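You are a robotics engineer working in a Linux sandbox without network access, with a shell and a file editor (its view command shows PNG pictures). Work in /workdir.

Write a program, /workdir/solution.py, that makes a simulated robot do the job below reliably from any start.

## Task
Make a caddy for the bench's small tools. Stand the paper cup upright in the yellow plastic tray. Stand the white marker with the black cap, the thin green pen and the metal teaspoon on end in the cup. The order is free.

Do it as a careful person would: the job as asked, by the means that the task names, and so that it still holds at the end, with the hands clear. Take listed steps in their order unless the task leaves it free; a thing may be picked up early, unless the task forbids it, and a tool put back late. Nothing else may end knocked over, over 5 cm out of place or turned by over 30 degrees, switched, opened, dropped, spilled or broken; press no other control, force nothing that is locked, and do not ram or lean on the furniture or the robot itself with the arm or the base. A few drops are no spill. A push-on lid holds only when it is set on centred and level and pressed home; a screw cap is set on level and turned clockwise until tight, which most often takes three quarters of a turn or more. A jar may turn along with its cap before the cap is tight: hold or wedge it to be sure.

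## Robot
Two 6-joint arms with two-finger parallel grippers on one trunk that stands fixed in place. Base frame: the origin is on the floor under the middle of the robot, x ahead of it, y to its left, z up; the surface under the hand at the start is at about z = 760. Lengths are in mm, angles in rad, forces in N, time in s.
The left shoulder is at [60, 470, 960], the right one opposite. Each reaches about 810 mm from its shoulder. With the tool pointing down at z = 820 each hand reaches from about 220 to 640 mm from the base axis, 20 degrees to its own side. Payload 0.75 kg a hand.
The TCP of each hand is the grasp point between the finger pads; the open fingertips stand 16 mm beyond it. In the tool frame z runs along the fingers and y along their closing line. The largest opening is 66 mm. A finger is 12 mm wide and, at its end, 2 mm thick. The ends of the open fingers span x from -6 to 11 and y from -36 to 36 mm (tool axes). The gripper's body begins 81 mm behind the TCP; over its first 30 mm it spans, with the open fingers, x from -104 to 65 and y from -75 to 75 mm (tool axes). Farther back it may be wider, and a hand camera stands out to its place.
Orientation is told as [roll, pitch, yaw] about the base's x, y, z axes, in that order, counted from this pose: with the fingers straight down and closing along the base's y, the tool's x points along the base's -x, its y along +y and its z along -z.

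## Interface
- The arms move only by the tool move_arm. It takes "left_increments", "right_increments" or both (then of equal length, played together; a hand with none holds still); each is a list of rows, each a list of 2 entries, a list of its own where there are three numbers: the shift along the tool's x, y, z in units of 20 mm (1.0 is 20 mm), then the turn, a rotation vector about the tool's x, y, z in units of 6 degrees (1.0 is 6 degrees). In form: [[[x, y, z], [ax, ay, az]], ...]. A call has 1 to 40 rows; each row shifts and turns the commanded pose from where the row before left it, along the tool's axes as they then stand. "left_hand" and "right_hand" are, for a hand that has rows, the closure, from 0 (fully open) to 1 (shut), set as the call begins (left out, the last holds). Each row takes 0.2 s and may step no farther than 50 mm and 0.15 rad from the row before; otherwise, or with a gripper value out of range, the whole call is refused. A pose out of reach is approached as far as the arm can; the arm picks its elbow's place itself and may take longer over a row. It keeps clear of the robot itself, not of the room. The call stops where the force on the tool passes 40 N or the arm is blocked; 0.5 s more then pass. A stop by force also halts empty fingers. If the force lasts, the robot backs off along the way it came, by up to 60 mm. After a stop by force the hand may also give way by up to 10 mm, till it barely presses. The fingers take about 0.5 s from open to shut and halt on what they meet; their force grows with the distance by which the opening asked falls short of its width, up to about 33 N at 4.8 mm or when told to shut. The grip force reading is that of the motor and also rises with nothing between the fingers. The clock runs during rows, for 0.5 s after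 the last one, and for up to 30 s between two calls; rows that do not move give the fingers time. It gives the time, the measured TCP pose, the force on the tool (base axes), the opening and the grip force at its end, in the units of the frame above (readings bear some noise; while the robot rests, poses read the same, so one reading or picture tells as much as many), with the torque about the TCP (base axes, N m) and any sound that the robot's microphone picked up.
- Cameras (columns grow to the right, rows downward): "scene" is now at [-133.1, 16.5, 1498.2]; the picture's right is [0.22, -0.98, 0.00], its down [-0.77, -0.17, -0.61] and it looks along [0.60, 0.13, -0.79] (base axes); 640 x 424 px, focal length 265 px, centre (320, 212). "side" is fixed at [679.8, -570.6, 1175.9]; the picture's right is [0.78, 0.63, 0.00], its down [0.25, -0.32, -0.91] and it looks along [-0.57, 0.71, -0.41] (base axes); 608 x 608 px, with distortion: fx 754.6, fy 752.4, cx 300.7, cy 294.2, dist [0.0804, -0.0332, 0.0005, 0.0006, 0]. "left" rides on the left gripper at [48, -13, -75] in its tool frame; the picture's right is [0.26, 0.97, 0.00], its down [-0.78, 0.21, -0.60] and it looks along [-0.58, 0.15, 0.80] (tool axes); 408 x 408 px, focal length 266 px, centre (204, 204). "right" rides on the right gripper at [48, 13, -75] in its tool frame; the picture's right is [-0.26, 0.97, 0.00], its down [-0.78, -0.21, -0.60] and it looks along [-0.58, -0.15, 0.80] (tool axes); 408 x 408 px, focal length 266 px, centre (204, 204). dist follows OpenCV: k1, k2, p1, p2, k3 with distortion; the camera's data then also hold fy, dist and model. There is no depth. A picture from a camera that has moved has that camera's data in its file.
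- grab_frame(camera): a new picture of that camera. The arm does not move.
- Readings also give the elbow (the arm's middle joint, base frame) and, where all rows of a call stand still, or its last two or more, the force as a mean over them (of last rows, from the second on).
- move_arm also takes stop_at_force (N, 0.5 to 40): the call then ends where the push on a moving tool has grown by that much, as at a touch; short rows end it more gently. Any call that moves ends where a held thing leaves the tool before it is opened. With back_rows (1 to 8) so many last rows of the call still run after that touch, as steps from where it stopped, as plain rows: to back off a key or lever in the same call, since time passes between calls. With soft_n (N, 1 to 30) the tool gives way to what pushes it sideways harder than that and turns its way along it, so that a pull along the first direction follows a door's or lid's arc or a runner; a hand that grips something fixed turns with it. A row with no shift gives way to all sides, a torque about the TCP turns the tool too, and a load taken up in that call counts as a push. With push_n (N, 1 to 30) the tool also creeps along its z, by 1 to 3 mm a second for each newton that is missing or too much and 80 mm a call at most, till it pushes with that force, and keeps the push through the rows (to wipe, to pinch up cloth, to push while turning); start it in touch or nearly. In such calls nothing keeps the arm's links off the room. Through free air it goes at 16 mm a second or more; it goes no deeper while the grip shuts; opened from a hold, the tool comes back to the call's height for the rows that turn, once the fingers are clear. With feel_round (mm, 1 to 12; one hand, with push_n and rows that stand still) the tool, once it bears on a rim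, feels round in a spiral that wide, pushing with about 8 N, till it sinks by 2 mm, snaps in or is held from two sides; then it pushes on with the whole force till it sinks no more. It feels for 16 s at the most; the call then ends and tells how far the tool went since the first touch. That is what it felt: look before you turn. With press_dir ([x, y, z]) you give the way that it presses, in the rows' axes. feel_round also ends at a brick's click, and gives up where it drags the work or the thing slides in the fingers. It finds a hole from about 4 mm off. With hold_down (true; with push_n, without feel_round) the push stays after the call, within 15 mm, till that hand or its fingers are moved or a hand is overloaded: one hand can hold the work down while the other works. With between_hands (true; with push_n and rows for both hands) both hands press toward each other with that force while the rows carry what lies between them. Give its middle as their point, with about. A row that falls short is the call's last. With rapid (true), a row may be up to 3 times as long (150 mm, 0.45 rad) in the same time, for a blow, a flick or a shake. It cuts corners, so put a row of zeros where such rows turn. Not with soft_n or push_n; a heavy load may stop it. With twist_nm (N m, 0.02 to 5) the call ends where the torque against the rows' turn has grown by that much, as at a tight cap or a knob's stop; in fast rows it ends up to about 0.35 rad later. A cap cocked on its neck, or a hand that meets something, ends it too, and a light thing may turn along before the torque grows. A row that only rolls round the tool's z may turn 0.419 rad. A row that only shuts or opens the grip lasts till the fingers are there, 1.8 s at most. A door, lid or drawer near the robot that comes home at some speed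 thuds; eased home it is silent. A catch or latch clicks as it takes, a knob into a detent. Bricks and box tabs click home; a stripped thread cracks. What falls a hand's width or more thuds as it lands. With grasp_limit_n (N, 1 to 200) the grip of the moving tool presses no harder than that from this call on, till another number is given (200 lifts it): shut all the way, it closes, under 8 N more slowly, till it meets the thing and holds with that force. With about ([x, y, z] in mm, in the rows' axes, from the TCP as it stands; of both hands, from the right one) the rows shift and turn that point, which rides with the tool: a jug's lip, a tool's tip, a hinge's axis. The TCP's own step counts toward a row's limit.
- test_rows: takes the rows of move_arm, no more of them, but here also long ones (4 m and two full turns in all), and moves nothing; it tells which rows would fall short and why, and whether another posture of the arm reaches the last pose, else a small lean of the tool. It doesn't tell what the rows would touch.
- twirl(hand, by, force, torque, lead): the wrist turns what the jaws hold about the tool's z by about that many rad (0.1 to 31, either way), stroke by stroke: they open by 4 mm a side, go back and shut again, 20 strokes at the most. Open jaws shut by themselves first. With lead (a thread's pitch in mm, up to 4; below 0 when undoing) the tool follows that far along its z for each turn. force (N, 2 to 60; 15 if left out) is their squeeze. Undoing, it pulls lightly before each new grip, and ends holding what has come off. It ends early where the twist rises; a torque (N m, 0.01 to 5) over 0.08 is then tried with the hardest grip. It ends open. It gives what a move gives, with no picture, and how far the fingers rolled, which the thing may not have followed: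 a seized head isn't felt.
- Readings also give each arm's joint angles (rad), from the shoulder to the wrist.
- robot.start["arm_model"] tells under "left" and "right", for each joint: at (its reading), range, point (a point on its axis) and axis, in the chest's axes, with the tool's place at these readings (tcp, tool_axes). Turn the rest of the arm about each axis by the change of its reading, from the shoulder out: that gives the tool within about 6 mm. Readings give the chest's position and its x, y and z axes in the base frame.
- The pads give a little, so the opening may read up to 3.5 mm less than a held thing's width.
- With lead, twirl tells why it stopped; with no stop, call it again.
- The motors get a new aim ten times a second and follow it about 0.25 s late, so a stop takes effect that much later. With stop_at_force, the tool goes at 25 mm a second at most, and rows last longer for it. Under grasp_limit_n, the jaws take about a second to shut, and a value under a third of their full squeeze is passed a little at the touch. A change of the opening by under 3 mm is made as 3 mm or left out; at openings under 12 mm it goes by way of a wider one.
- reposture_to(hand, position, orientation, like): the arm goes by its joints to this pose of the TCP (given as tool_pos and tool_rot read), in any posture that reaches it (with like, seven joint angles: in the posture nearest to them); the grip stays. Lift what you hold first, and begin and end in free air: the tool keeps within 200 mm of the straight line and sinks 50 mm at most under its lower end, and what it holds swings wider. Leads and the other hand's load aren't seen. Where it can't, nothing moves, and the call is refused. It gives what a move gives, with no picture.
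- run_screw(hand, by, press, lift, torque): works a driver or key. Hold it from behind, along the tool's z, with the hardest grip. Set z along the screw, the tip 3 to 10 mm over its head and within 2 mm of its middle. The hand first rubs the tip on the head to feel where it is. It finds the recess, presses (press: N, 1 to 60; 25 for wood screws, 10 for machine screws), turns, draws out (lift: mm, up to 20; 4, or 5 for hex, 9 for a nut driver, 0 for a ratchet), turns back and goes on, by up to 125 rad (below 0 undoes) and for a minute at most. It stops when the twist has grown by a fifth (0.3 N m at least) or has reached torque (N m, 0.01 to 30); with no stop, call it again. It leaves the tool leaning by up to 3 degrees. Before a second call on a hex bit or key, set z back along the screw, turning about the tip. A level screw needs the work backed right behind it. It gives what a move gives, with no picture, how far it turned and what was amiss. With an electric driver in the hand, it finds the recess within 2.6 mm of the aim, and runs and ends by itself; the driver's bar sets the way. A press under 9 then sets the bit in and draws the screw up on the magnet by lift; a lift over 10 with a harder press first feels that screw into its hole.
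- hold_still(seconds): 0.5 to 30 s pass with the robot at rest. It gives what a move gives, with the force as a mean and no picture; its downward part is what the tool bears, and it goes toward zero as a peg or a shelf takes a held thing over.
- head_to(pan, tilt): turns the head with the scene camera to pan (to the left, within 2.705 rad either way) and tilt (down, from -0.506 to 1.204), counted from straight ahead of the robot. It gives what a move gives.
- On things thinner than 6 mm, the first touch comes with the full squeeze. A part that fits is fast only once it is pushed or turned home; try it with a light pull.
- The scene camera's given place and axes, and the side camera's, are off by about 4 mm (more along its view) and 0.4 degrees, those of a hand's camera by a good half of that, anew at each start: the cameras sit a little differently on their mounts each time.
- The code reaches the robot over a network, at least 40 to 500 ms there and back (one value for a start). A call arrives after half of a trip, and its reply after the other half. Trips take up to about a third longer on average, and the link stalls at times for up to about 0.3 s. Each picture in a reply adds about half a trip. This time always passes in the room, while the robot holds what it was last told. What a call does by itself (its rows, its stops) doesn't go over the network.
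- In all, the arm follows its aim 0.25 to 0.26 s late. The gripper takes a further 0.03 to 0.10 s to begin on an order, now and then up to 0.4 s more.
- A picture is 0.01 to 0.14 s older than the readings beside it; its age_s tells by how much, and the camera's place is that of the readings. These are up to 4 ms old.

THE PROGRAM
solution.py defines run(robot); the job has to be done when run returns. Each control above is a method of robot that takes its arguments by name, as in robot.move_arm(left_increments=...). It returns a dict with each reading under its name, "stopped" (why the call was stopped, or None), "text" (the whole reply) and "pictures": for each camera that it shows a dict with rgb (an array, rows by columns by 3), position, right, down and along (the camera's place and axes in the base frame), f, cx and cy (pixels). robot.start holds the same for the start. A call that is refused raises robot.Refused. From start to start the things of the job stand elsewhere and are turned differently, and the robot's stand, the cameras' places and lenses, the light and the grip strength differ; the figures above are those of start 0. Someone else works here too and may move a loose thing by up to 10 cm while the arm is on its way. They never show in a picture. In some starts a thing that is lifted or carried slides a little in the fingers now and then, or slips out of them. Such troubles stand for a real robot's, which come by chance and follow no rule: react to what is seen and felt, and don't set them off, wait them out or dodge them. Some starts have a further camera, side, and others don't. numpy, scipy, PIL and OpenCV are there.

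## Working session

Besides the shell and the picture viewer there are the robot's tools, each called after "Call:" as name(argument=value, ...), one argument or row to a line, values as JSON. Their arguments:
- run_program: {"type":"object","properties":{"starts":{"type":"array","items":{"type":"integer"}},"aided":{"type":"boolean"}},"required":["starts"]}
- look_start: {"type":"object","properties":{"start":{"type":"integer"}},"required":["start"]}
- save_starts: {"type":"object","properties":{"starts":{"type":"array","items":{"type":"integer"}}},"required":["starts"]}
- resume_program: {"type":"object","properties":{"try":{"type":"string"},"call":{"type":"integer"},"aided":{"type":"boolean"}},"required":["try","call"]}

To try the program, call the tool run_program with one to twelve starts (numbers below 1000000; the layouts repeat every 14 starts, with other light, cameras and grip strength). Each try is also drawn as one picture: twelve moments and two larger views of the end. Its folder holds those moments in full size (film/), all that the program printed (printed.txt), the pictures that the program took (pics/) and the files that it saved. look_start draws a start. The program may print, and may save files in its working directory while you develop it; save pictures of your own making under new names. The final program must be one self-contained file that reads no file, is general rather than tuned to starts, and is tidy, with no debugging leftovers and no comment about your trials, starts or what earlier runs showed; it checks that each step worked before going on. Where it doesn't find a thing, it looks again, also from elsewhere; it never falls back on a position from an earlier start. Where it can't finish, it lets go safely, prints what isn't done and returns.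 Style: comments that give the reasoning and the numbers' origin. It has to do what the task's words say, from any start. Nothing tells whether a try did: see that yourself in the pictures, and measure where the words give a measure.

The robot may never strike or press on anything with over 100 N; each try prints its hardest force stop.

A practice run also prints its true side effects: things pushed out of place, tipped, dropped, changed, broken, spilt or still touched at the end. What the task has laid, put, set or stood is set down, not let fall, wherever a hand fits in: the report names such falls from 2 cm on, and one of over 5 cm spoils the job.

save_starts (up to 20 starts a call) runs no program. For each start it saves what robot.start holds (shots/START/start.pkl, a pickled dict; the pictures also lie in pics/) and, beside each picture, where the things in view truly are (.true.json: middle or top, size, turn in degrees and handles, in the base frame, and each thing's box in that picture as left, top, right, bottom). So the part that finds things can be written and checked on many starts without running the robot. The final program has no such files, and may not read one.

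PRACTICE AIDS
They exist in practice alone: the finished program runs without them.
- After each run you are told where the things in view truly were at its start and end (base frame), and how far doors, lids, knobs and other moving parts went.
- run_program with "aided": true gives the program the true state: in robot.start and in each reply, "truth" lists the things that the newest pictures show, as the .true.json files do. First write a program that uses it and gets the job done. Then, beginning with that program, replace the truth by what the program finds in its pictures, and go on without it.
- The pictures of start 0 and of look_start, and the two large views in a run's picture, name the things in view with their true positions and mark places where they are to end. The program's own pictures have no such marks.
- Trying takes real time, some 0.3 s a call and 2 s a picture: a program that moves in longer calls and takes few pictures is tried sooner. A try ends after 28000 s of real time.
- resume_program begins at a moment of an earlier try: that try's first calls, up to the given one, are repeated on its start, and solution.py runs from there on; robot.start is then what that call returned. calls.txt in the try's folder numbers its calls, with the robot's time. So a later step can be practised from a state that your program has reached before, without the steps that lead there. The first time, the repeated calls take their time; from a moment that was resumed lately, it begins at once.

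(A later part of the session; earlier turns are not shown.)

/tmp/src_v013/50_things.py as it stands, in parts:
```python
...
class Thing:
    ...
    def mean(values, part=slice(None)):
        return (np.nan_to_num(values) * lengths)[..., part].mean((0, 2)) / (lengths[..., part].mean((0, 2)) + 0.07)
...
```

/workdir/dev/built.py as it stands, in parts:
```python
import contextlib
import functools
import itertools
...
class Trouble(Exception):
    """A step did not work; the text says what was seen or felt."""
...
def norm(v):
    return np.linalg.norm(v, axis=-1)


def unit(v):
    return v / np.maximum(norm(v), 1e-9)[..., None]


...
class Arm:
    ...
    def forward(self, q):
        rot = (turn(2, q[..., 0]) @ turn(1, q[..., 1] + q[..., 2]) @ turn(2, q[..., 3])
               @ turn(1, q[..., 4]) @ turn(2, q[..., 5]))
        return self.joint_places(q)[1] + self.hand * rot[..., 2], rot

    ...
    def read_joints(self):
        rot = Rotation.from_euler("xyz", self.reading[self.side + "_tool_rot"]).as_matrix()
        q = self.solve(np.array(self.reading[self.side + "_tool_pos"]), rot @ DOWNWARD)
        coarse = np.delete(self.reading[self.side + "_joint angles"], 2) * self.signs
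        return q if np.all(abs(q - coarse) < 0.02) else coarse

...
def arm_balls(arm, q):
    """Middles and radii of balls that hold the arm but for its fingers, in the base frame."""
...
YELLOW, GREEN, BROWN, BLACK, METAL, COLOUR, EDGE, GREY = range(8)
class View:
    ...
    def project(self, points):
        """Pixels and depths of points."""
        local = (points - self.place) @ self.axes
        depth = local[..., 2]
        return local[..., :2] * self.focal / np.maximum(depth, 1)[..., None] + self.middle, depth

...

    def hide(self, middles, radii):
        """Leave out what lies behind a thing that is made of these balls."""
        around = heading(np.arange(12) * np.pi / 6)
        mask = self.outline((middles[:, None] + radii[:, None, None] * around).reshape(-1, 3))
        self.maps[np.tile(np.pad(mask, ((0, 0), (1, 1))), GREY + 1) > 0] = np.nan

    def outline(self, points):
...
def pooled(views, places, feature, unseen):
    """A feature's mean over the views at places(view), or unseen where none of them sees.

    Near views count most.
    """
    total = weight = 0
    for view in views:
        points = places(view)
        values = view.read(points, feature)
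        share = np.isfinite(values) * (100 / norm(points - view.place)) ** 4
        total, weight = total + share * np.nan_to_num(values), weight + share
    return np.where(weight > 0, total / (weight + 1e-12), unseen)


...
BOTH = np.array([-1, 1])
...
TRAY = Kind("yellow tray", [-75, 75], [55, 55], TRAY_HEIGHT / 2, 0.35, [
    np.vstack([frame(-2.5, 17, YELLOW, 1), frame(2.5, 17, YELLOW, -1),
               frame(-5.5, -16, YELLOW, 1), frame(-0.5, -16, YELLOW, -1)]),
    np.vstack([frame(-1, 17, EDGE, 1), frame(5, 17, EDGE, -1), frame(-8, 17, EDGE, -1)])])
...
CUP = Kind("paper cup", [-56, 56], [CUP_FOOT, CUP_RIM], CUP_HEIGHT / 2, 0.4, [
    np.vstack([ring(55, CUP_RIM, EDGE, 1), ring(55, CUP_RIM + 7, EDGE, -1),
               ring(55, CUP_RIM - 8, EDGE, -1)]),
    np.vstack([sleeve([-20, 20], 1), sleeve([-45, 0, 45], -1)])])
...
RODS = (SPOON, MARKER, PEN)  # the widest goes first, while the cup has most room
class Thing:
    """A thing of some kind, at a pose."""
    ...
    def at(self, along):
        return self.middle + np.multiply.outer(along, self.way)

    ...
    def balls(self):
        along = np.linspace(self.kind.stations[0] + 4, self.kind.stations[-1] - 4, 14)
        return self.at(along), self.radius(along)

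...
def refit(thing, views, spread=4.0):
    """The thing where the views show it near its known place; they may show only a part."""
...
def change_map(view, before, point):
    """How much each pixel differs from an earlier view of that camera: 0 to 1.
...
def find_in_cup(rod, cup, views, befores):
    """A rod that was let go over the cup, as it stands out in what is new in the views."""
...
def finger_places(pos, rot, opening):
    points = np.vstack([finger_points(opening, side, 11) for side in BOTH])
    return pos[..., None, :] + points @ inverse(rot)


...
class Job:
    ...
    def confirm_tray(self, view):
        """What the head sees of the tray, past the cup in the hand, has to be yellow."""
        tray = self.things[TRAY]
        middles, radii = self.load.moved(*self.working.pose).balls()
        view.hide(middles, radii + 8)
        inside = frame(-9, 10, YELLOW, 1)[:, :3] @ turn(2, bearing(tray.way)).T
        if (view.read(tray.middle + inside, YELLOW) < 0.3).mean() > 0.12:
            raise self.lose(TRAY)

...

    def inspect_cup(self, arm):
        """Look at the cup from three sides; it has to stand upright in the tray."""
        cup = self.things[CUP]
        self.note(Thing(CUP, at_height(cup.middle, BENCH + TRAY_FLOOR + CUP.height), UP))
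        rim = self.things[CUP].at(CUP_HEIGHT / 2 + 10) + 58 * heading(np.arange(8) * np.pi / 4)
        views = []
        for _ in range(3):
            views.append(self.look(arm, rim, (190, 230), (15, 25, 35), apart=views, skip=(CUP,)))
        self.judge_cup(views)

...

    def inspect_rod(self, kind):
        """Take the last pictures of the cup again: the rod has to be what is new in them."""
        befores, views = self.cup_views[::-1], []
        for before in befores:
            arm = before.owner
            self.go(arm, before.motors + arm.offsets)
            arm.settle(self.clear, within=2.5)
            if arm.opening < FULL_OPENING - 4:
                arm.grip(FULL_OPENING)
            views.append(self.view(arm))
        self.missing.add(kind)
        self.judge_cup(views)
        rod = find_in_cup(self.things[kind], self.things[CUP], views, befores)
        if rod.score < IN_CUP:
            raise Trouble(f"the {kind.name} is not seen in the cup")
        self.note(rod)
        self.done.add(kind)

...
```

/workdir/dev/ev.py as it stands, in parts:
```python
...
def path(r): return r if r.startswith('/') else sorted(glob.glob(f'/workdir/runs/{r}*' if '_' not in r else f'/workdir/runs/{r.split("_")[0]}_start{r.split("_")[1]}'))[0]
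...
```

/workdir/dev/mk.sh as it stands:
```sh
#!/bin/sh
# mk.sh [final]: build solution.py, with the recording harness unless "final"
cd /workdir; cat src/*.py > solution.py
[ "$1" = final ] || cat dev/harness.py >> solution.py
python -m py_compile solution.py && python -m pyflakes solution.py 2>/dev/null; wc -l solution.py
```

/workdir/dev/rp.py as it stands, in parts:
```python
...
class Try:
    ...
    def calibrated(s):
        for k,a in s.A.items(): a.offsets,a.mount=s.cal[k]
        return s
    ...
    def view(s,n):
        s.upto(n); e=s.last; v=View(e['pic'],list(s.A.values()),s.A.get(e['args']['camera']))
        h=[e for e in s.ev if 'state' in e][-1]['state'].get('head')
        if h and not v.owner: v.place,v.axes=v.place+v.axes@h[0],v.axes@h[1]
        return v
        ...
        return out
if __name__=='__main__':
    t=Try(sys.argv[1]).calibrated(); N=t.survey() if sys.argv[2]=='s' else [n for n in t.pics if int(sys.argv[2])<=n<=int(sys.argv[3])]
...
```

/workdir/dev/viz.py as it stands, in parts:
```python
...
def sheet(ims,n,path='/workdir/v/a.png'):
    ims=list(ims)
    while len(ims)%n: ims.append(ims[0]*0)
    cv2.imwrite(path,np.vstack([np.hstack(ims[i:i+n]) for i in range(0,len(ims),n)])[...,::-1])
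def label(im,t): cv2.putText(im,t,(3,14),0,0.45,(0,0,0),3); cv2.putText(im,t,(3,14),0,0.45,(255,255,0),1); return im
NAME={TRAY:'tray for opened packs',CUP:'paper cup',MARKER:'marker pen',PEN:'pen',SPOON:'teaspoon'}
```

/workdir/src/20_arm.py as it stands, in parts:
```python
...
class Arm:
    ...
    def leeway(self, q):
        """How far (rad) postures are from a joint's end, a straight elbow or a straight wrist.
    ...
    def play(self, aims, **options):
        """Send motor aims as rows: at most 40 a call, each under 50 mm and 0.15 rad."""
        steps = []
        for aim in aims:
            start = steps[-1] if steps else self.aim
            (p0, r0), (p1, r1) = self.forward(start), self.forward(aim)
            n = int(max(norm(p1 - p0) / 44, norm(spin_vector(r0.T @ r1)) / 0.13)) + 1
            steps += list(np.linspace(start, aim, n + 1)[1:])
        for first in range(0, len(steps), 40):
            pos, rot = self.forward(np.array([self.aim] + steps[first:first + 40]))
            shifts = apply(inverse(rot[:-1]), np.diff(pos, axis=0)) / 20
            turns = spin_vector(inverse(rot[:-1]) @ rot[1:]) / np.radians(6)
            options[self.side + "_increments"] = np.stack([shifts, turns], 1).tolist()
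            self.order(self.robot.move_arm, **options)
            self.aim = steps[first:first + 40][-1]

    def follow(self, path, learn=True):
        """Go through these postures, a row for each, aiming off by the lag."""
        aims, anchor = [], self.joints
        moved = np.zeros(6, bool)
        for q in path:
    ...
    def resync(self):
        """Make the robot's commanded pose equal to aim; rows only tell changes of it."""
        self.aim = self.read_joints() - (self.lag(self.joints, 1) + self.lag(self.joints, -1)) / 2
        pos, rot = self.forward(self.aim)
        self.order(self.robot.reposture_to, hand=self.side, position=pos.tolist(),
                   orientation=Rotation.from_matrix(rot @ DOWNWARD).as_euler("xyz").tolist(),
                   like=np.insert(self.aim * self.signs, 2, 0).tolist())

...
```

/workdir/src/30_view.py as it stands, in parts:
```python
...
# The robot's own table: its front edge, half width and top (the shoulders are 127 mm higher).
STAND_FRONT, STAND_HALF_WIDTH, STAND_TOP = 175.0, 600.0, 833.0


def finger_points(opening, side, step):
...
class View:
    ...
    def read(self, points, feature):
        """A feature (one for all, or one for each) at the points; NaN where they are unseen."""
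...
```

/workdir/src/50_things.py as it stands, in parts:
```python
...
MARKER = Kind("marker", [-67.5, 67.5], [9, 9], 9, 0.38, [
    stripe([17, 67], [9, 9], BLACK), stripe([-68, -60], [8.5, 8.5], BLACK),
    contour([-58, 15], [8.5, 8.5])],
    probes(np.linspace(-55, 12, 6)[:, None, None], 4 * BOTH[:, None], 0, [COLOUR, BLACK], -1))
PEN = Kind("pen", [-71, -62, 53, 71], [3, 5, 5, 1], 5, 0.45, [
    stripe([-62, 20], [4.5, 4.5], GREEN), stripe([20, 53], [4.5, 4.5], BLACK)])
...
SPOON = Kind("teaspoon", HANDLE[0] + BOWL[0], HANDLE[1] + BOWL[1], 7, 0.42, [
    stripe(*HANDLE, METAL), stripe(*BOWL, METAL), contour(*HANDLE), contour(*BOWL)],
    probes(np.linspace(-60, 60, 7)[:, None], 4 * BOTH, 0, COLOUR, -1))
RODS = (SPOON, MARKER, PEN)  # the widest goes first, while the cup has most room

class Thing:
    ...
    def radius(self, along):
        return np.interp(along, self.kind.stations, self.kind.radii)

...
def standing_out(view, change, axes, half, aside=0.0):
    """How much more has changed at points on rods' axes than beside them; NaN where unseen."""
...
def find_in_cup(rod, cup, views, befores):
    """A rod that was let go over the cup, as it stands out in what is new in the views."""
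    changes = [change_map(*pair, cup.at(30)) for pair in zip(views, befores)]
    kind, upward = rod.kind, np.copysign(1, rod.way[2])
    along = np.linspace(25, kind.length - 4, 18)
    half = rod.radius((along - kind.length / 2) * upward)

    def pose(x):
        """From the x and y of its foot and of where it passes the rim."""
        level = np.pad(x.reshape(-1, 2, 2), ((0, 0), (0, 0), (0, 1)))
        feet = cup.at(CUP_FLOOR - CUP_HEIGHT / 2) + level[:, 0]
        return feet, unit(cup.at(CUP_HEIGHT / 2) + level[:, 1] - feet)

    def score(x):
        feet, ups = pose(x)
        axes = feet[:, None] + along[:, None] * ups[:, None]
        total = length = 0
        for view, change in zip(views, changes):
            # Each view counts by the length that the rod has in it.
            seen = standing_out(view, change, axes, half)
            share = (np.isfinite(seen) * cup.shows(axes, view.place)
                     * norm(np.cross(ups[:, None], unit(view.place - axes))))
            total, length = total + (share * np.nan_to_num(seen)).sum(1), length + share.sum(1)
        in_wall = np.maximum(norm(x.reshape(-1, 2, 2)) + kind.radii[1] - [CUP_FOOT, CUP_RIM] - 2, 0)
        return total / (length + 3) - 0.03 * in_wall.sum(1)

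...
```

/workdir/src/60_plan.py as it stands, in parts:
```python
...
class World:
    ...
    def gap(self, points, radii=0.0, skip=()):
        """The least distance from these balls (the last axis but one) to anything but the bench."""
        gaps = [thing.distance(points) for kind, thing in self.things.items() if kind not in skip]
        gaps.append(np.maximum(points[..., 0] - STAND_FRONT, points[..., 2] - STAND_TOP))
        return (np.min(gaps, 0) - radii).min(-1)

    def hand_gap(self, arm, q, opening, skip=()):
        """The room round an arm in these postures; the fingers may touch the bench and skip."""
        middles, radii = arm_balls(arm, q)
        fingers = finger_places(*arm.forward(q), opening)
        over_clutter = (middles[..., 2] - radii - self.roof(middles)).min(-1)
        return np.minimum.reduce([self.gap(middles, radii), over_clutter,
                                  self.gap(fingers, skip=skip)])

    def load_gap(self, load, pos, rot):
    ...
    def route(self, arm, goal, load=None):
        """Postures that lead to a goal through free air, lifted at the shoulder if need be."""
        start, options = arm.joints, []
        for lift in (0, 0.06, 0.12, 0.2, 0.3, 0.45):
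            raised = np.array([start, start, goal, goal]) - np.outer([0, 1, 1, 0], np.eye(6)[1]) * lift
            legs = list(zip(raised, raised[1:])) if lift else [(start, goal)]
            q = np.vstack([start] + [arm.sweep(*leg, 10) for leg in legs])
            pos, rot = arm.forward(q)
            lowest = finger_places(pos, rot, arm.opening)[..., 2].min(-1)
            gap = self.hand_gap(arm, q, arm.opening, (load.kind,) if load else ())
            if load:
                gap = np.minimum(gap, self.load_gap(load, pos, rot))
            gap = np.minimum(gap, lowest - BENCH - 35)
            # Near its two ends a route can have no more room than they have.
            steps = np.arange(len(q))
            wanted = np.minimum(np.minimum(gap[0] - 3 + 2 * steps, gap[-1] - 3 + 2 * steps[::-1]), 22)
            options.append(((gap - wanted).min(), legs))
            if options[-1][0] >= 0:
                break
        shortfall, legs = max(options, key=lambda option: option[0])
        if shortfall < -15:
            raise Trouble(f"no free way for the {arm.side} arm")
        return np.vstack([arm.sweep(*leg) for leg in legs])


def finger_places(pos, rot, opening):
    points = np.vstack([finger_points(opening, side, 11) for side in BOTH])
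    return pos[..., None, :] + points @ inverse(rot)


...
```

```bash
cd /workdir; sh dev/mk.sh; cd dev; cat viz.py | head -40; cat > /tmp/b.py <<'E'
import sys; sys.path.insert(0,'/workdir/dev')
from rp import *
import glob
np.set_printoptions(precision=2,suppress=True,linewidth=200)
def selfgap(arm,q):
    m,r=arm_balls(arm,q); f=finger_places(*arm.forward(q),66)
    hand=np.concatenate([m[...,:-16,:],f],-2); hr=np.r_[r[:-16],np.zeros(f.shape[-2])]
    up=m[...,-8:,:]
    d_up=(norm(hand[...,:,None,:]-up[...,None,:,:])-hr[:,None]).min((-1,-2))
    rad=norm((hand-arm.shoulder)[...,:2]); 
    d_col=(np.hypot(rad,np.maximum(hand[...,2]-arm.shoulder[2],0))-hr).min(-1)
    d_stand=(np.maximum(hand[...,0]-175,hand[...,2]-833)-hr).min(-1)
    return np.stack([d_up,d_col,d_stand],-1)
t=Try('016_21'); A=t.A['left']
pl=[e for e in t.ev if e['type']=='play']
for e in pl:
    g=selfgap(t.A[e['side']],e['aims']); print(e['side'],len(g),g.min(0))
e=[e for e in pl if len(e['aims'])==52][0]
print(np.c_[e['aims'],A.forward(e['aims'])[0],selfgap(A,e['aims'])][18:34])
allg=[]
for f in sorted(glob.glob('/workdir/runs/01[2-5]*')):
    if f.endswith('21'): continue
    t=Try(f)
    for e in t.ev:
        if 'r' in e and 'left_joint angles' in e['r']:
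            for s,a in t.A.items():
                a.reading=e['r']; allg.append(np.r_[selfgap(a,a.read_joints()),a.read_joints()])
allg=np.array(allg); print(np.percentile(allg,[0,0.2,1,5,50,95,99,100],axis=0))
E
python /tmp/b.py
```

```text
1806 solution.py
from load import *
def draw(im,v,th,scale=1,col=None):
    px,d=v.project(th.kind.probe_points(v,th.middle,th.way))
    for p,w,dd in zip(px,th.kind.weights.sum(1),d):
        if dd>20: cv2.circle(im,(int((p[0]+.5)*scale),int((p[1]+.5)*scale)),1,col or ((255,0,0) if w>0 else (0,80,255)),-1)
def crop(v,th,size=270,span=110):
    px,d=v.project(th.middle); s=size/2/(span*v.focal/d)
    M=np.array([[s,0,size/2-s*px[0]],[0,s,size/2-s*px[1]]])
    im=np.clip(cv2.warpAffine(v.rgb*np.where(v.free,1,0.6)[...,None].astype(np.float32),M,(size,size),flags=cv2.INTER_CUBIC)*1.3,0,255).astype(np.uint8)
    P,dd=v.project(th.kind.probe_points(v,th.middle,th.way))
    for p,w in zip(P*s+M[:,2],th.kind.weights.sum(1)):
        if abs(p).max()<2000: cv2.circle(im,(int(p[0]+.5),int(p[1]+.5)),1,(255,0,0) if w>0 else (0,80,255),-1)
    return im
def bestview(V,th):
    return min(V,key=lambda v:norm(v.place-th.middle)+2000*np.isnan(v.read(th.kind.probe_points(v,th.middle,th.way),GREY)).mean())
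def sheet(ims,n,path='/workdir/v/a.png'):
    ims=list(ims)
    while len(ims)%n: ims.append(ims[0]*0)
    cv2.imwrite(path,np.vstack([np.hstack(ims[i:i+n]) for i in range(0,len(ims),n)])[...,::-1])
def label(im,t): cv2.putText(im,t,(3,14),0,0.45,(0,0,0),3); cv2.putText(im,t,(3,14),0,0.45,(255,255,0),1); return im
NAME={TRAY:'tray for opened packs',CUP:'paper cup',MARKER:'marker pen',PEN:'pen',SPOON:'teaspoon'}
left 16 [205.65 231.38 173.47]
right 27 [205.38 231.44 159.93]
left 25 [201.3  237.28 142.09]
left 14 [202.57 225.48 145.05]
left 26 [176.27 176.27 101.22]
left 10 [202.34 205.03 111.83]
left 22 [198.82 369.66 194.76]
left 33 [200.45 376.49 174.12]
left 10 [174.3  175.6  107.63]
left 52 [70.37 70.37 52.04]
left 10 [138.59 151.94 109.93]
[[ -0.63  -0.45   2.6    0.53   1.16   0.69 239.94 454.44 916.99  95.44  95.44  62.19]
 [ -0.57  -0.46   2.6    0.49   1.17   0.67 233.06 462.61 914.52  92.18  92.18  59.99]
 [ -0.5   -0.46   2.6    0.45   1.19   0.64 225.91 469.6  912.27  89.6   89.6   58.12]
 [ -0.44  -0.47   2.6    0.4    1.2    0.61 218.65 475.4  910.25  87.73  87.73  56.57]
 [ -0.38  -0.47   2.61   0.36   1.21   0.59 211.41 480.06 908.48  86.61  86.61  55.37]
 [ -0.32  -0.48   2.61   0.32   1.22   0.56 204.34 483.62 906.97  85.37  85.18  54.51]
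 [ -0.26  -0.48   2.61   0.27   1.23   0.53 197.56 486.15 905.72  83.53  83.36  54.  ]
 [ -0.2   -0.49   2.61   0.23   1.24   0.5  191.19 487.71 904.74  82.81  82.68  53.84]
 [ -0.13  -0.49   2.61   0.19   1.25   0.48 185.34 488.41 904.05  83.23  83.14  54.04]
 [ -0.07  -0.5    2.62   0.14   1.27   0.45 180.11 488.33 903.65  84.73  84.69  54.6 ]
 [ -0.01  -0.5    2.62   0.1    1.28   0.42 175.57 487.59 903.56  80.4   80.4   53.67]
 [  0.05  -0.51   2.62   0.06   1.29   0.4  171.78 486.31 903.77  76.57  76.57  52.82]
 [  0.11  -0.51   2.62   0.01   1.3    0.37 168.81 484.61 904.29  73.58  73.58  52.27]
 [  0.18  -0.52   2.62  -0.03   1.31   0.34 166.67 482.61 905.13  71.52  71.52  52.04]
 [  0.24  -0.52   2.62  -0.08   1.32   0.31 165.4  480.44 906.3   70.44  70.44  52.14]
 [  0.3   -0.53   2.63  -0.12   1.33   0.29 164.99 478.23 907.79  70.37  70.37  52.58]]
[[ 69.57  80.24   9.41  -1.85  -0.94   0.22  -1.85   0.23  -3.02]
 [107.31 107.31  10.36  -1.52  -0.75   0.51  -1.66   0.3   -2.92]
 [170.83 173.78  13.06  -1.28  -0.41   0.84  -1.54   0.39  -2.81]
 [200.06 221.53  55.98  -1.07  -0.37   1.09  -1.06   0.58  -2.25]
 [208.69 235.53 177.65  -0.7   -0.34   2.02   0.     1.46  -0.49]
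 [263.92 478.02 238.92   1.07   0.77   2.21   0.65   1.55   2.34]
 [263.96 512.07 341.5    1.34   0.91   2.48   1.42   1.79   2.79]
 [264.01 550.28 369.1    1.78   1.09   2.67   1.94   2.09   3.02]]
```

```bash
cd /workdir; python - <<'E'
import re
def sub(f,a,b):
    s=open(f).read(); assert s.count(a)==1,(f,a,s.count(a)); open(f,'w').write(s.replace(a,b))
sub('src/20_arm.py','''            self.aim = steps[first:first + 40][-1]
''','''            self.aim = steps[first:first + 40][-1]
            # A row that falls short ends the call with no stop. The lag is under 0.08 rad.
            if "out of reach" in self.reading["text"] or abs(self.read_joints() - self.aim).max() > 0.15:
                self.resync()
                raise Trouble(f"the {self.side} arm has not followed its path")
''')
sub('src/30_view.py','''STAND_FRONT, STAND_HALF_WIDTH, STAND_TOP = 175.0, 600.0, 833.0
''','''STAND_FRONT, STAND_HALF_WIDTH, STAND_TOP = 175.0, 600.0, 833.0
BASE_RADIUS = 95.0  # the robot lets no part of a hand come within 85 mm of its arm's first axis
''')
sub('src/60_plan.py','''        return np.minimum.reduce([self.gap(middles, radii), over_clutter,
                                  self.gap(fingers, skip=skip)])
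''','''        return np.minimum.reduce([self.gap(middles, radii), self.gap(fingers, skip=skip),
                                  over_clutter, base_gap(arm, fingers),
                                  base_gap(arm, middles[..., :-16, :], radii[:-16])])
''')
sub('src/60_plan.py','''def finger_places(pos, rot, opening):''','''def base_gap(arm, points, radii=0.0):
    """The least distance from these balls to the column that the arm stands on."""
    away = points - arm.shoulder
    return (np.hypot(norm(away[..., :2]), np.maximum(away[..., 2], 0)) - radii).min(-1) - BASE_RADIUS


def finger_places(pos, rot, opening):''')
sub('src/60_plan.py','''        """Postures that lead to a goal through free air, lifted at the shoulder if need be."""
        start, options = arm.joints, []
        for lift in (0, 0.06, 0.12, 0.2, 0.3, 0.45):
            raised = np.array([start, start, goal, goal]) - np.outer([0, 1, 1, 0], np.eye(6)[1]) * lift
            legs = list(zip(raised, raised[1:])) if lift else [(start, goal)]
''','''        """Postures that lead to a goal through free air, raised at the shoulder or the elbow."""
        start, options = arm.joints, []
        lifts = [lift * joint for lift in (0.06, 0.12, 0.2, 0.3, 0.45) for joint in np.eye(6)[1:3]]
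        for stops in [[start, goal]] + [[start, start - lift, goal - lift, goal] for lift in lifts]:
            if arm.leeway(np.array(stops)).min() < min(arm.leeway(start), arm.leeway(goal), 0):
                continue
            legs = list(zip(stops, stops[1:]))
''')
E
cat > /tmp/c.py <<'E'
import sys; sys.path.insert(0,'/workdir/dev')
from rp import *
t=Try('016_21'); aim=None
for e in t.ev:
    if e['type']=='play': aim=e['aims'][-1]; a=t.A[e['side']]
    elif e['type']=='move_arm':
        a.reading=e['r']; print(e['n'],abs(a.read_joints()-aim).max().round(3),end='; ')
E
sh dev/mk.sh; cd dev; python /tmp/c.py; cat load.py cupsheet.py
```

```text
1820 solution.py
2 0.028; 4 0.025; 6 0.014; 8 0.027; 10 0.023; 12 0.012; 14 0.014; 16 0.049; 18 0.022; 20 1.607; 21 1.122; 23 1.364; import sys,pickle,glob,os,time,numpy as np,cv2
sys.path.insert(0,'/workdir')
def build(extra=(),out='/workdir/dev/built.py',upto='99'):
    s=''.join(open(f).read() for f in sorted(glob.glob('/workdir/src/*.py')) if os.path.basename(f)[:2]<=upto)+''.join(open(f).read() for f in extra)
    open(out,'w').write(s)
build(); 
from built import *
np.set_printoptions(precision=1,suppress=True,linewidth=200)
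class Rb: pass
def survey(run):
    D=pickle.load(open(run+'/log.pkl','rb')); r=Rb(); r.start=D['start']; A={k:Arm(r,k) for k in('left','right')}
    T={}
    for t in [D['start']['truth']]+[e['truth'] for e in D['log']]:
        for th in (t['things'] if isinstance(t,dict) else t):
            if 'centre' in th or th['name']=='tester tray': T[th['name']]=th
    return D,A,T
def mkview(e,A):
    for a in A.values(): a.reading=e['r']
    return View(e['pic'],list(A.values()),A.get(e['side']))
SURV=sorted(glob.glob('/workdir/runs/00[67]_start*'),key=lambda s:int(s.split('start')[1]))
"""cupsheet.py RUN n n n...: crops round the cup, with the fitted rods if -d"""
from rp import *
t=Try(sys.argv[1]).calibrated(); ims=[]
for n in [int(a) for a in sys.argv[2:] if a[0]!='-']:
    v=t.view(n); nxt=[e for e in t.ev[[id(x) for x in t.ev].index(id(t.last)):] if 'state' in e][0]; t.state=nxt['state']
    cup=t.thing(CUP); size=330; px,d=v.project(cup.at(45)); s=size/2/(85*v.focal/d)
    M=np.array([[s,0,size/2-s*px[0]],[0,s,size/2-s*px[1]]])
    im=cv2.warpAffine(v.rgb,M,(size,size),flags=cv2.INTER_CUBIC); im=np.clip(im*230/np.percentile(im,98),0,255).astype(np.uint8)
    if '-d' in sys.argv:
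        for k,c in zip(RODS,[(255,0,0),(0,80,255),(255,0,255)]):
            if k.name in t.state['things'] and abs(t.thing(k).way[2])>.6:
                for p in v.project(t.thing(k).balls()[0])[0]*s+M[:,2]: cv2.circle(im,(int(p[0]),int(p[1])),2,c,-1)
    ims.append(label(im,str(n)))
sheet(ims,min(len(ims),3 if len(ims)<10 else 4))
```

```bash
cd /workdir/dev; cat > t_incup2.py <<'E'
"""t_incup2.py GLOB [-s]: replay find_in_cup for each inspect_rod"""
from rp import *
def cases(g):
    for f in sorted(glob.glob('/workdir/runs/'+g)):
        t=Try(f).calibrated(); prev=None; cur=None; depth=0
        for i,e in enumerate(t.ev):
            tag=e.get('tag','').split(' ')[0]
            if tag in('inspect_cup','inspect_rod','inspect_again'):
                if e['type']=='in': cur=[]; st=e['state']
                else:
                    if len(cur)==3:
                        if tag!='inspect_cup' and prev:
                            kind={k.name:k for k in RODS}[e['tag'].split(' ',1)[1]]
                            B=[t.view(n) for n in prev[::-1]]; V=[t.view(n) for n in cur]
                            m,w,sc=st['things'][kind.name]; rod=Thing(kind,m,w,sc)
                            m,w,sc=e['state']['things'][CUP.name]; cup=Thing(CUP,m,w,sc)
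                            tr=t.truth[NAME[kind]]; tc=np.array(t.truth[NAME[CUP]]['centre'])
                            yield f[14:],tag,cur,rod,cup,V,B,tr,tc
                        prev=cur
                    cur=None
            elif cur is not None and e.get('pic'): cur.append(e['n'])
if __name__=='__main__':
    ims=[]
    for name,tag,N,rod,cup,V,B,tr,tc in cases(sys.argv[1]):
        t0=time.time(); f=find_in_cup(rod,cup,V,B)
        print(name,tag,N,rod.kind.name,'rel',(rod.middle-cup.middle).round(),'fit',(f.middle-cup.middle).round(),'true',(np.array(tr['centre'])-tc).round(),'err',norm(f.middle-cup.middle-np.array(tr['centre'])+tc).round(),'s %.2f'%f.score,'%.1fs'%(time.time()-t0))
        if '-s' in sys.argv:
            for v,b in zip(V,B):
                size=200; px,d=v.project(cup.at(45)); s=size/2/(80*v.focal/d); M=np.array([[s,0,size/2-s*px[0]],[0,s,size/2-s*px[1]]])
                im=cv2.warpAffine(v.rgb,M,(size,size),flags=cv2.INTER_CUBIC); im=np.clip(im*230/np.percentile(im,98),0,255).astype(np.uint8)
                ch=cv2.warpAffine(np.nan_to_num(change_map(v,b,cup.at(30)),nan=.3).astype(np.float32),M,(size,size)); ch=np.repeat((ch*255).astype(np.uint8)[...,None],3,2)
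                for p in v.project(f.balls()[0])[0]*s+M[:,2]: cv2.circle(ch,(int(p[0]),int(p[1])),2,(255,0,0),-1)
                ims+=[label(im,name[9:]+' '+rod.kind.name),ch]
    if ims: sheet(ims,6)
E
python t_incup2.py '015_start2[34]' -s
```

```text
015_start23 inspect_rod [108, 112, 114] teaspoon rel [ -5. -20.  21.] fit [ -6. -20.  13.] true [ -5. -27.  16.] err 8.0 s 0.41 0.9s
015_start23 inspect_rod [154, 157, 160] marker rel [17.  0. 23.] fit [  8. -28.  15.] true [ 10. -14.  14.] err 15.0 s 0.56 0.8s
015_start23 inspect_rod [190, 193, 195] pen rel [25.  2. 24.] fit [ 16. -22.  15.] true [28. 12. 19.] err 36.0 s 0.58 0.8s
015_start24 inspect_rod [83, 85, 87] teaspoon rel [  8. -14.  22.] fit [ 18. -28.  17.] true [  9. -19.  15.] err 13.0 s 0.51 0.8s
015_start24 inspect_rod [112, 114, 116] marker rel [-9. -8. 19.] fit [  5. -30.  16.] true [ -8. -12.  13.] err 23.0 s 0.47 0.8s
015_start24 inspect_rod [142, 144, 146] pen rel [15. 18. 24.] fit [14. -8. 12.] true [13. -8. 12.] err 1.0 s 0.61 0.8s
```

View /workdir/v/a.png

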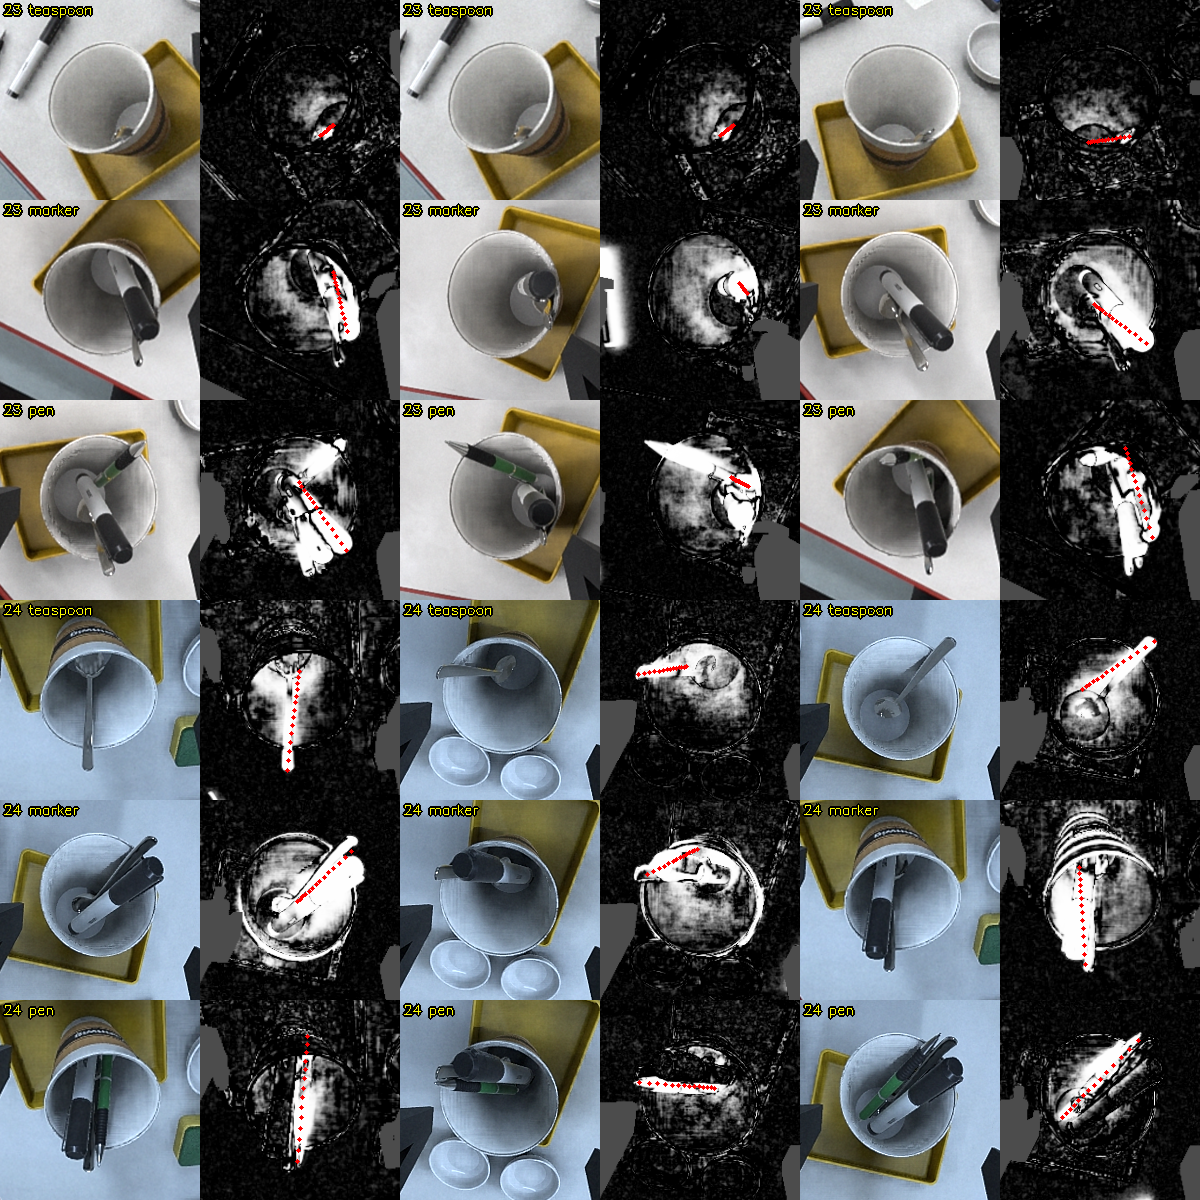

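```bash
cd /workdir/dev; grep -n "def find_in_cup" -A48 /tmp/src_v013/50_things.py; cat t_incup.py
```

```text
364:def find_in_cup(rod, views, cup):
365-    """The best fit of a rod that was let go in the cup at this pose."""
366-    kind, upward = rod.kind, np.sign(rod.way[2])
367-    expected = rod.at((cup.at(CUP_HEIGHT / 2) - rod.middle)[2] / rod.way[2]) - cup.middle
368-
369-    def pose(x):
370-        """From the x and y of its foot and of where it passes the rim."""
371-        level = np.pad(x.reshape(-1, 2, 2), ((0, 0), (0, 0), (0, 1)))
372-        feet = cup.at(CUP_FLOOR - CUP_HEIGHT / 2) + level[:, 0]
373-        return feet, unit(cup.at(CUP_HEIGHT / 2) + level[:, 1] - feet)
374-
375-    def score(x):
376-        outside = np.maximum(norm(x.reshape(-1, 2, 2)) + kind.radii[1] - [CUP_FOOT, CUP_RIM] - 2, 0)
377-        # Its foot may slide anywhere, but its top mostly stays on its side of the rim.
378-        strayed = ramp(norm(x[:, 2:] - expected[:2]), 12, 45)
379-        return standing_score(kind, views, *pose(x), cup) - 0.03 * outside.sum(1) - 0.2 * strayed
380-
381-    feet, tops = np.arange(-21, 22, 7.0), np.arange(-42, 43, 3.0)
382-    seeds = np.stack(grid(feet, feet, tops, tops), -1)
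383-    seeds = seeds[(norm(seeds[:, :2]) < 25) & (norm(seeds[:, 2:]) < 43)]
384-    best, value = max((climb(score, seed, [4, 4, 1.5, 1.5]) for seed in
385-                       seeds[np.argsort(-score(seeds))[:24:4]]), key=lambda fit: fit[1])
386-    (foot,), (up,) = pose(best)
387-    return Thing(kind, foot + up * kind.length / 2, up * upward, value)
from rp import *
def inspections(t):
    on=0
    for e in t.ev:
        if e.get('tag','').startswith('inspect'):
            on=e['type']=='in'
            if on: N=[]
            elif len(N)>=2: yield N,e['state']
        if on and e.get('pic'): N.append(e['n'])
if __name__=='__main__':
  ims=[]
  for r in sorted(glob.glob(f'/workdir/runs/{sys.argv[1]}*')):
    t=Try(r).calibrated(); seen=set()
    for N,st in inspections(t):
        V=[t.view(n) for n in N]; t.state=st; cup=t.thing(CUP); off=(cup.middle-t.truth['paper cup']['centre'])*[1,1,0]
        inside=tuple(k for k in RODS if norm(np.array(t.truth[NAME[k]]['centre'])-cup.middle+off)<45)
        if inside in seen: continue
        seen.add(inside); others=[]; allf=[]; o=[]; t0=time.time()
        for k in (MARKER,PEN,SPOON):
            f=find_in_cup(k,V,cup)
            allf.append(f)
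            if k in inside:
                others.append(f); o.append(f"{k.name[:4].upper():4} {f.score:.2f} e{norm((f.middle-off-t.truth[NAME[k]]['centre'])):2.0f} |")
            else: o.append(f"{k.name[:4]:4} {f.score:.2f}     |")
            if k in inside:
                for v in V: v.hide(f.at(BOTH*k.length/2),k.radii[1]+2)
        print(r[-7:],f'{N[0]:3d}',*o,round(time.time()-t0))
        if others or '-a' in sys.argv:
          for v in V:
            px,d=v.project(cup.at(56)); s=110/(66*v.focal/d); M=np.array([[s,0,110-s*px[0]],[0,s,110-s*px[1]]])
            im=np.clip(cv2.warpAffine(v.rgb,M,(220,220),flags=cv2.INTER_CUBIC)*1.3,0,255).astype(np.uint8)
            for f in (allf if '-a' in sys.argv else others):
                P=v.project(f.at(np.linspace(-70,70,8)))[0]*s+M[:,2]
                for q in P: cv2.circle(im,(int(q[0]),int(q[1])),2,{PEN:(0,255,0),MARKER:(255,0,0),SPOON:(0,120,255)}[f.kind],-1)
            ims.append(label(im,f'{r[-2:]} {N[0]}'))
  sheet(ims[:40],8)
```

```bash
cd /workdir; python - <<'E'
def sub(f,a,b):
    s=open(f).read(); assert s.count(a)==1,(f,a,s.count(a)); open(f,'w').write(s.replace(a,b))
sub('src/50_things.py','''    half = rod.radius((along - kind.length / 2) * upward)

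    def pose(x):''','''    station = (along - kind.length / 2) * upward
    half = rod.radius(station)
    # Its shadow is new too, and so is a rod that it has pushed. They lack its black and green.
    paint = np.full(len(along), GREY)
    for (first, last), feature in PAINT[kind]:
        paint[(first < station) & (station < last)] = feature

    def pose(x):''')
sub('src/50_things.py','''            seen = standing_out(view, change, axes, half)
            share =''','''            seen = standing_out(view, change, axes, half)
            seen = np.where(paint == GREY, seen, (seen + 2 * view.read(axes, paint) - 1) / 2)
            share =''')
sub('src/50_things.py','''RODS = (SPOON, MARKER, PEN)''','''PAINT = {MARKER: [((17, 67), BLACK)], PEN: [((-62, 20), GREEN), ((20, 53), BLACK)], SPOON: []}
RODS = (SPOON, MARKER, PEN)''')
E
cd dev; python t_incup2.py '015_start2[3458]' -s
```

```text
015_start23 inspect_rod [108, 112, 114] teaspoon rel [ -5. -20.  21.] fit [ -6. -20.  13.] true [ -5. -27.  16.] err 8.0 s 0.41 1.0s
015_start23 inspect_rod [154, 157, 160] marker rel [17.  0. 23.] fit [  8. -28.  15.] true [ 10. -14.  14.] err 14.0 s 0.61 0.9s
015_start23 inspect_rod [190, 193, 195] pen rel [25.  2. 24.] fit [30.  7. 18.] true [28. 12. 19.] err 5.0 s 0.51 0.8s
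015_start24 inspect_rod [83, 85, 87] teaspoon rel [  8. -14.  22.] fit [ 18. -28.  17.] true [  9. -19.  15.] err 13.0 s 0.51 1.0s
015_start24 inspect_rod [112, 114, 116] marker rel [-9. -8. 19.] fit [  6. -27.  15.] true [ -8. -12.  13.] err 21.0 s 0.49 0.8s
015_start24 inspect_rod [142, 144, 146] pen rel [15. 18. 24.] fit [14. -7. 12.] true [13. -8. 12.] err 1.0 s 0.68 0.9s
015_start25 inspect_rod [109, 111, 113] teaspoon rel [-2. 15. 21.] fit [13. 24. 16.] true [ 1. 19. 14.] err 13.0 s 0.41 0.9s
015_start25 inspect_rod [142, 144, 146] marker rel [-10. -13.  21.] fit [30. -4. 15.] true [ 11. -11.  13.] err 21.0 s 0.36 0.9s
015_start25 inspect_rod [173, 175, 177] pen rel [-15. -12.  24.] fit [-20. -13.  16.] true [-21. -14.  21.] err 5.0 s 0.63 0.9s
015_start28 inspect_rod [94, 96, 98] teaspoon rel [-2. 19. 20.] fit [-17.  25.  15.] true [ 1. 19. 14.] err 19.0 s 0.47 0.8s
015_start28 inspect_rod [139, 145, 147] marker rel [  3. -16.  19.] fit [  3. -16.  10.] true [  3. -21.  16.] err 8.0 s 0.39 0.9s
015_start28 inspect_rod [177, 181, 185] pen rel [13. 17. 23.] fit [16. 20. 18.] true [20. 21. 19.] err 5.0 s 0.61 0.8s
```

View /workdir/v/a.png

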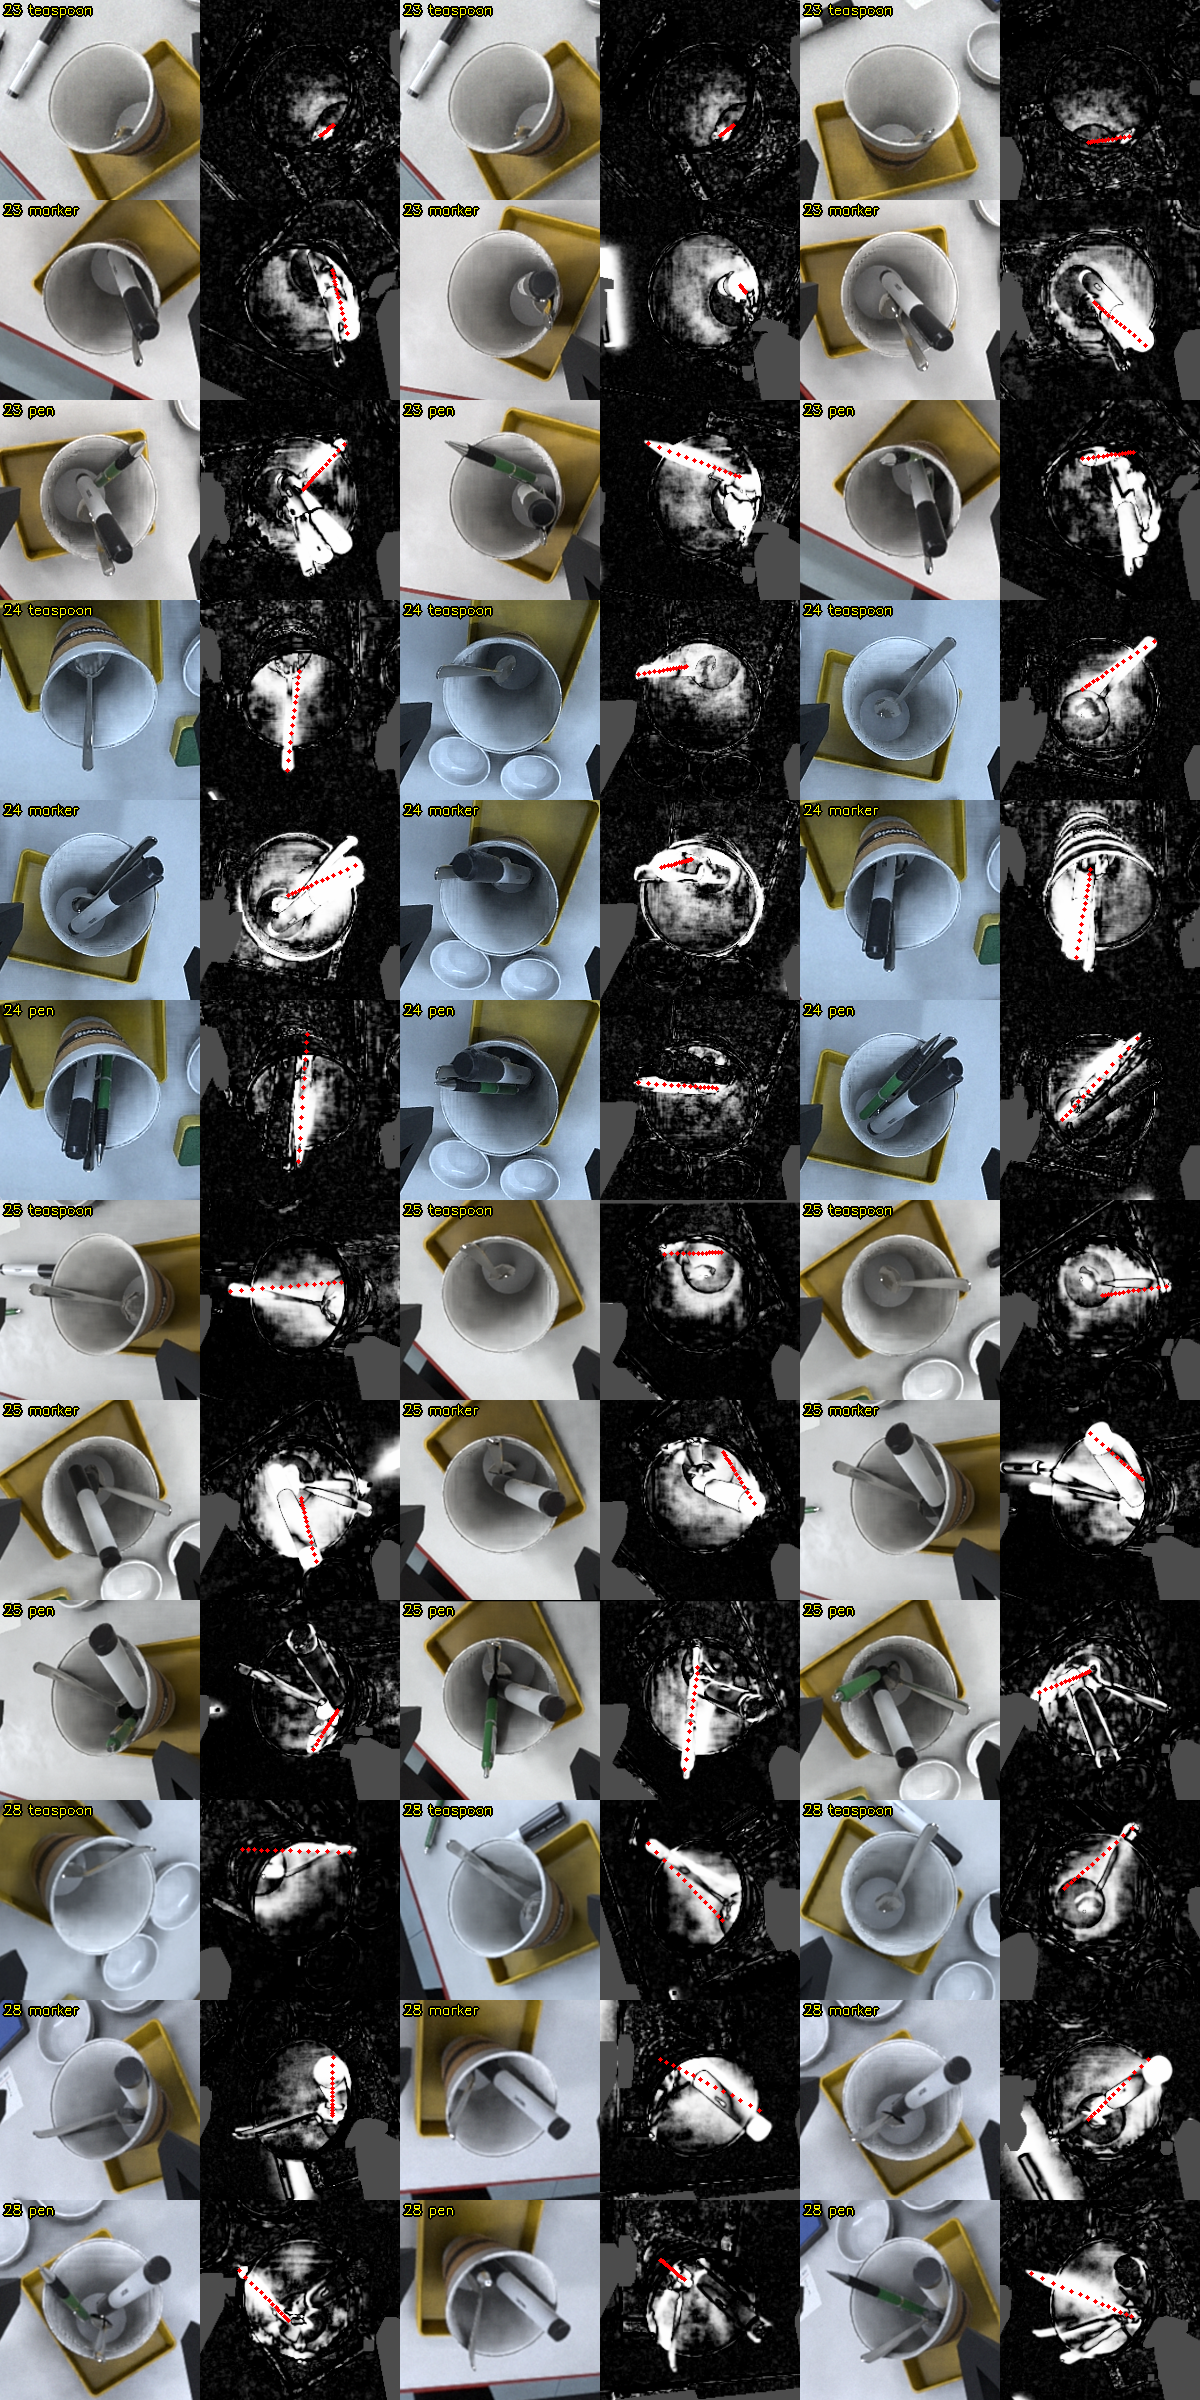

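```bash
cd /workdir; python - <<'E'
def sub(f,a,b):
    s=open(f).read(); assert s.count(a)==1,(f,a,s.count(a)); open(f,'w').write(s.replace(a,b))
sub('src/50_things.py','''            seen = np.where(paint == GREY, seen, (seen + 2 * view.read(axes, paint) - 1) / 2)
''','''            seen = np.where(paint == GREY, seen, (seen + 2 * view.read(axes, paint) - 1) / 2)
            across = unit(np.cross(ups[:, None], view.place - axes)) * half[:, None]
            edges = view.read(axes + BOTH[:, None, None, None] * across, EDGE)
            seen = (seen + EW * (edges.min(0) + edges.mean(0) - 1)) / (1 + EW)
''')
sub('src/50_things.py','''def find_in_cup(''','''EW = 0.5
def find_in_cup(''')
sub('src/30_view.py','''    def hide(self, middles, radii):
        """Leave out what lies behind a thing that is made of these balls."""
''','''    def without(self, middles, radii):
        """The same view, less a thing that is made of these balls and what lies behind it."""
''')
sub('src/30_view.py','''        self.maps[np.tile(np.pad(mask, ((0, 0), (1, 1))), GREY + 1) > 0] = np.nan
''','''        view = copy.copy(self)
        view.maps = np.where(np.tile(np.pad(mask, ((0, 0), (1, 1))), GREY + 1), np.nan, self.maps)
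        return view
''')
sub('src/10_base.py','import functools','import copy\nimport functools')
sub('src/70_job.py','''        view.hide(middles, radii + 8)
''','''        view = view.without(middles, radii + 8)
''')
sub('src/70_job.py','''        for view in views:
            view.hide(*cup.balls())
        tray = refit(self.things[TRAY], views)
''','''        tray = refit(self.things[TRAY], [view.without(*cup.balls()) for view in views])
''')
E
cd dev; cat > /tmp/d.py <<'E'
import sys; sys.path.insert(0,'/workdir/dev')
from t_incup2 import *
import built
C=list(cases('015_start2[3458]'))
for ew in (0,0.3,0.6,1.0):
    built.EW=ew; out=[]
    for name,tag,N,rod,cup,V,B,tr,tc in C:
        f=find_in_cup(rod,cup,V,B); z=find_in_cup(rod,cup,B,B)
        out.append('%s %2.0f %.2f/%.2f'%(rod.kind.name[0],norm(f.middle-cup.middle-np.array(tr['centre'])+tc),f.score,z.score))
    print(ew,' | '.join(out))
E
python /tmp/d.py
```

```text
0 t  8 0.41/0.00 | m 14 0.61/-0.05 | p  5 0.51/-0.06 | t 13 0.51/0.00 | m 21 0.49/-0.04 | p  1 0.68/-0.08 | t 13 0.41/0.00 | m 21 0.36/-0.00 | p  5 0.63/-0.25 | t 19 0.47/0.00 | m  8 0.39/0.01 | p  5 0.61/-0.17
0.3 t  9 0.39/0.06 | m 15 0.52/-0.04 | p  2 0.51/-0.01 | t 12 0.45/-0.02 | m  5 0.48/-0.08 | p  2 0.66/0.02 | t 18 0.33/-0.04 | m  4 0.33/-0.03 | p  6 0.61/-0.16 | t 16 0.39/-0.01 | m  5 0.31/-0.04 | p  5 0.61/-0.10
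0.6 t  2 0.37/0.09 | m  4 0.56/-0.02 | p  2 0.53/0.04 | t  9 0.42/-0.03 | m  5 0.53/-0.08 | p  2 0.66/0.12 | t 18 0.30/-0.06 | m  4 0.41/-0.04 | p  5 0.61/-0.10 | t 16 0.38/-0.01 | m  5 0.40/-0.04 | p  4 0.61/-0.04
1.0 t  2 0.38/0.12 | m  4 0.60/0.02 | p  2 0.54/0.09 | t  9 0.39/-0.05 | m  5 0.58/-0.02 | p  2 0.66/0.21 | t 18 0.29/-0.09 | m  4 0.49/-0.05 | p  5 0.61/-0.04 | t 15 0.37/-0.02 | m  4 0.49/-0.05 | p  3 0.63/-0.01
```

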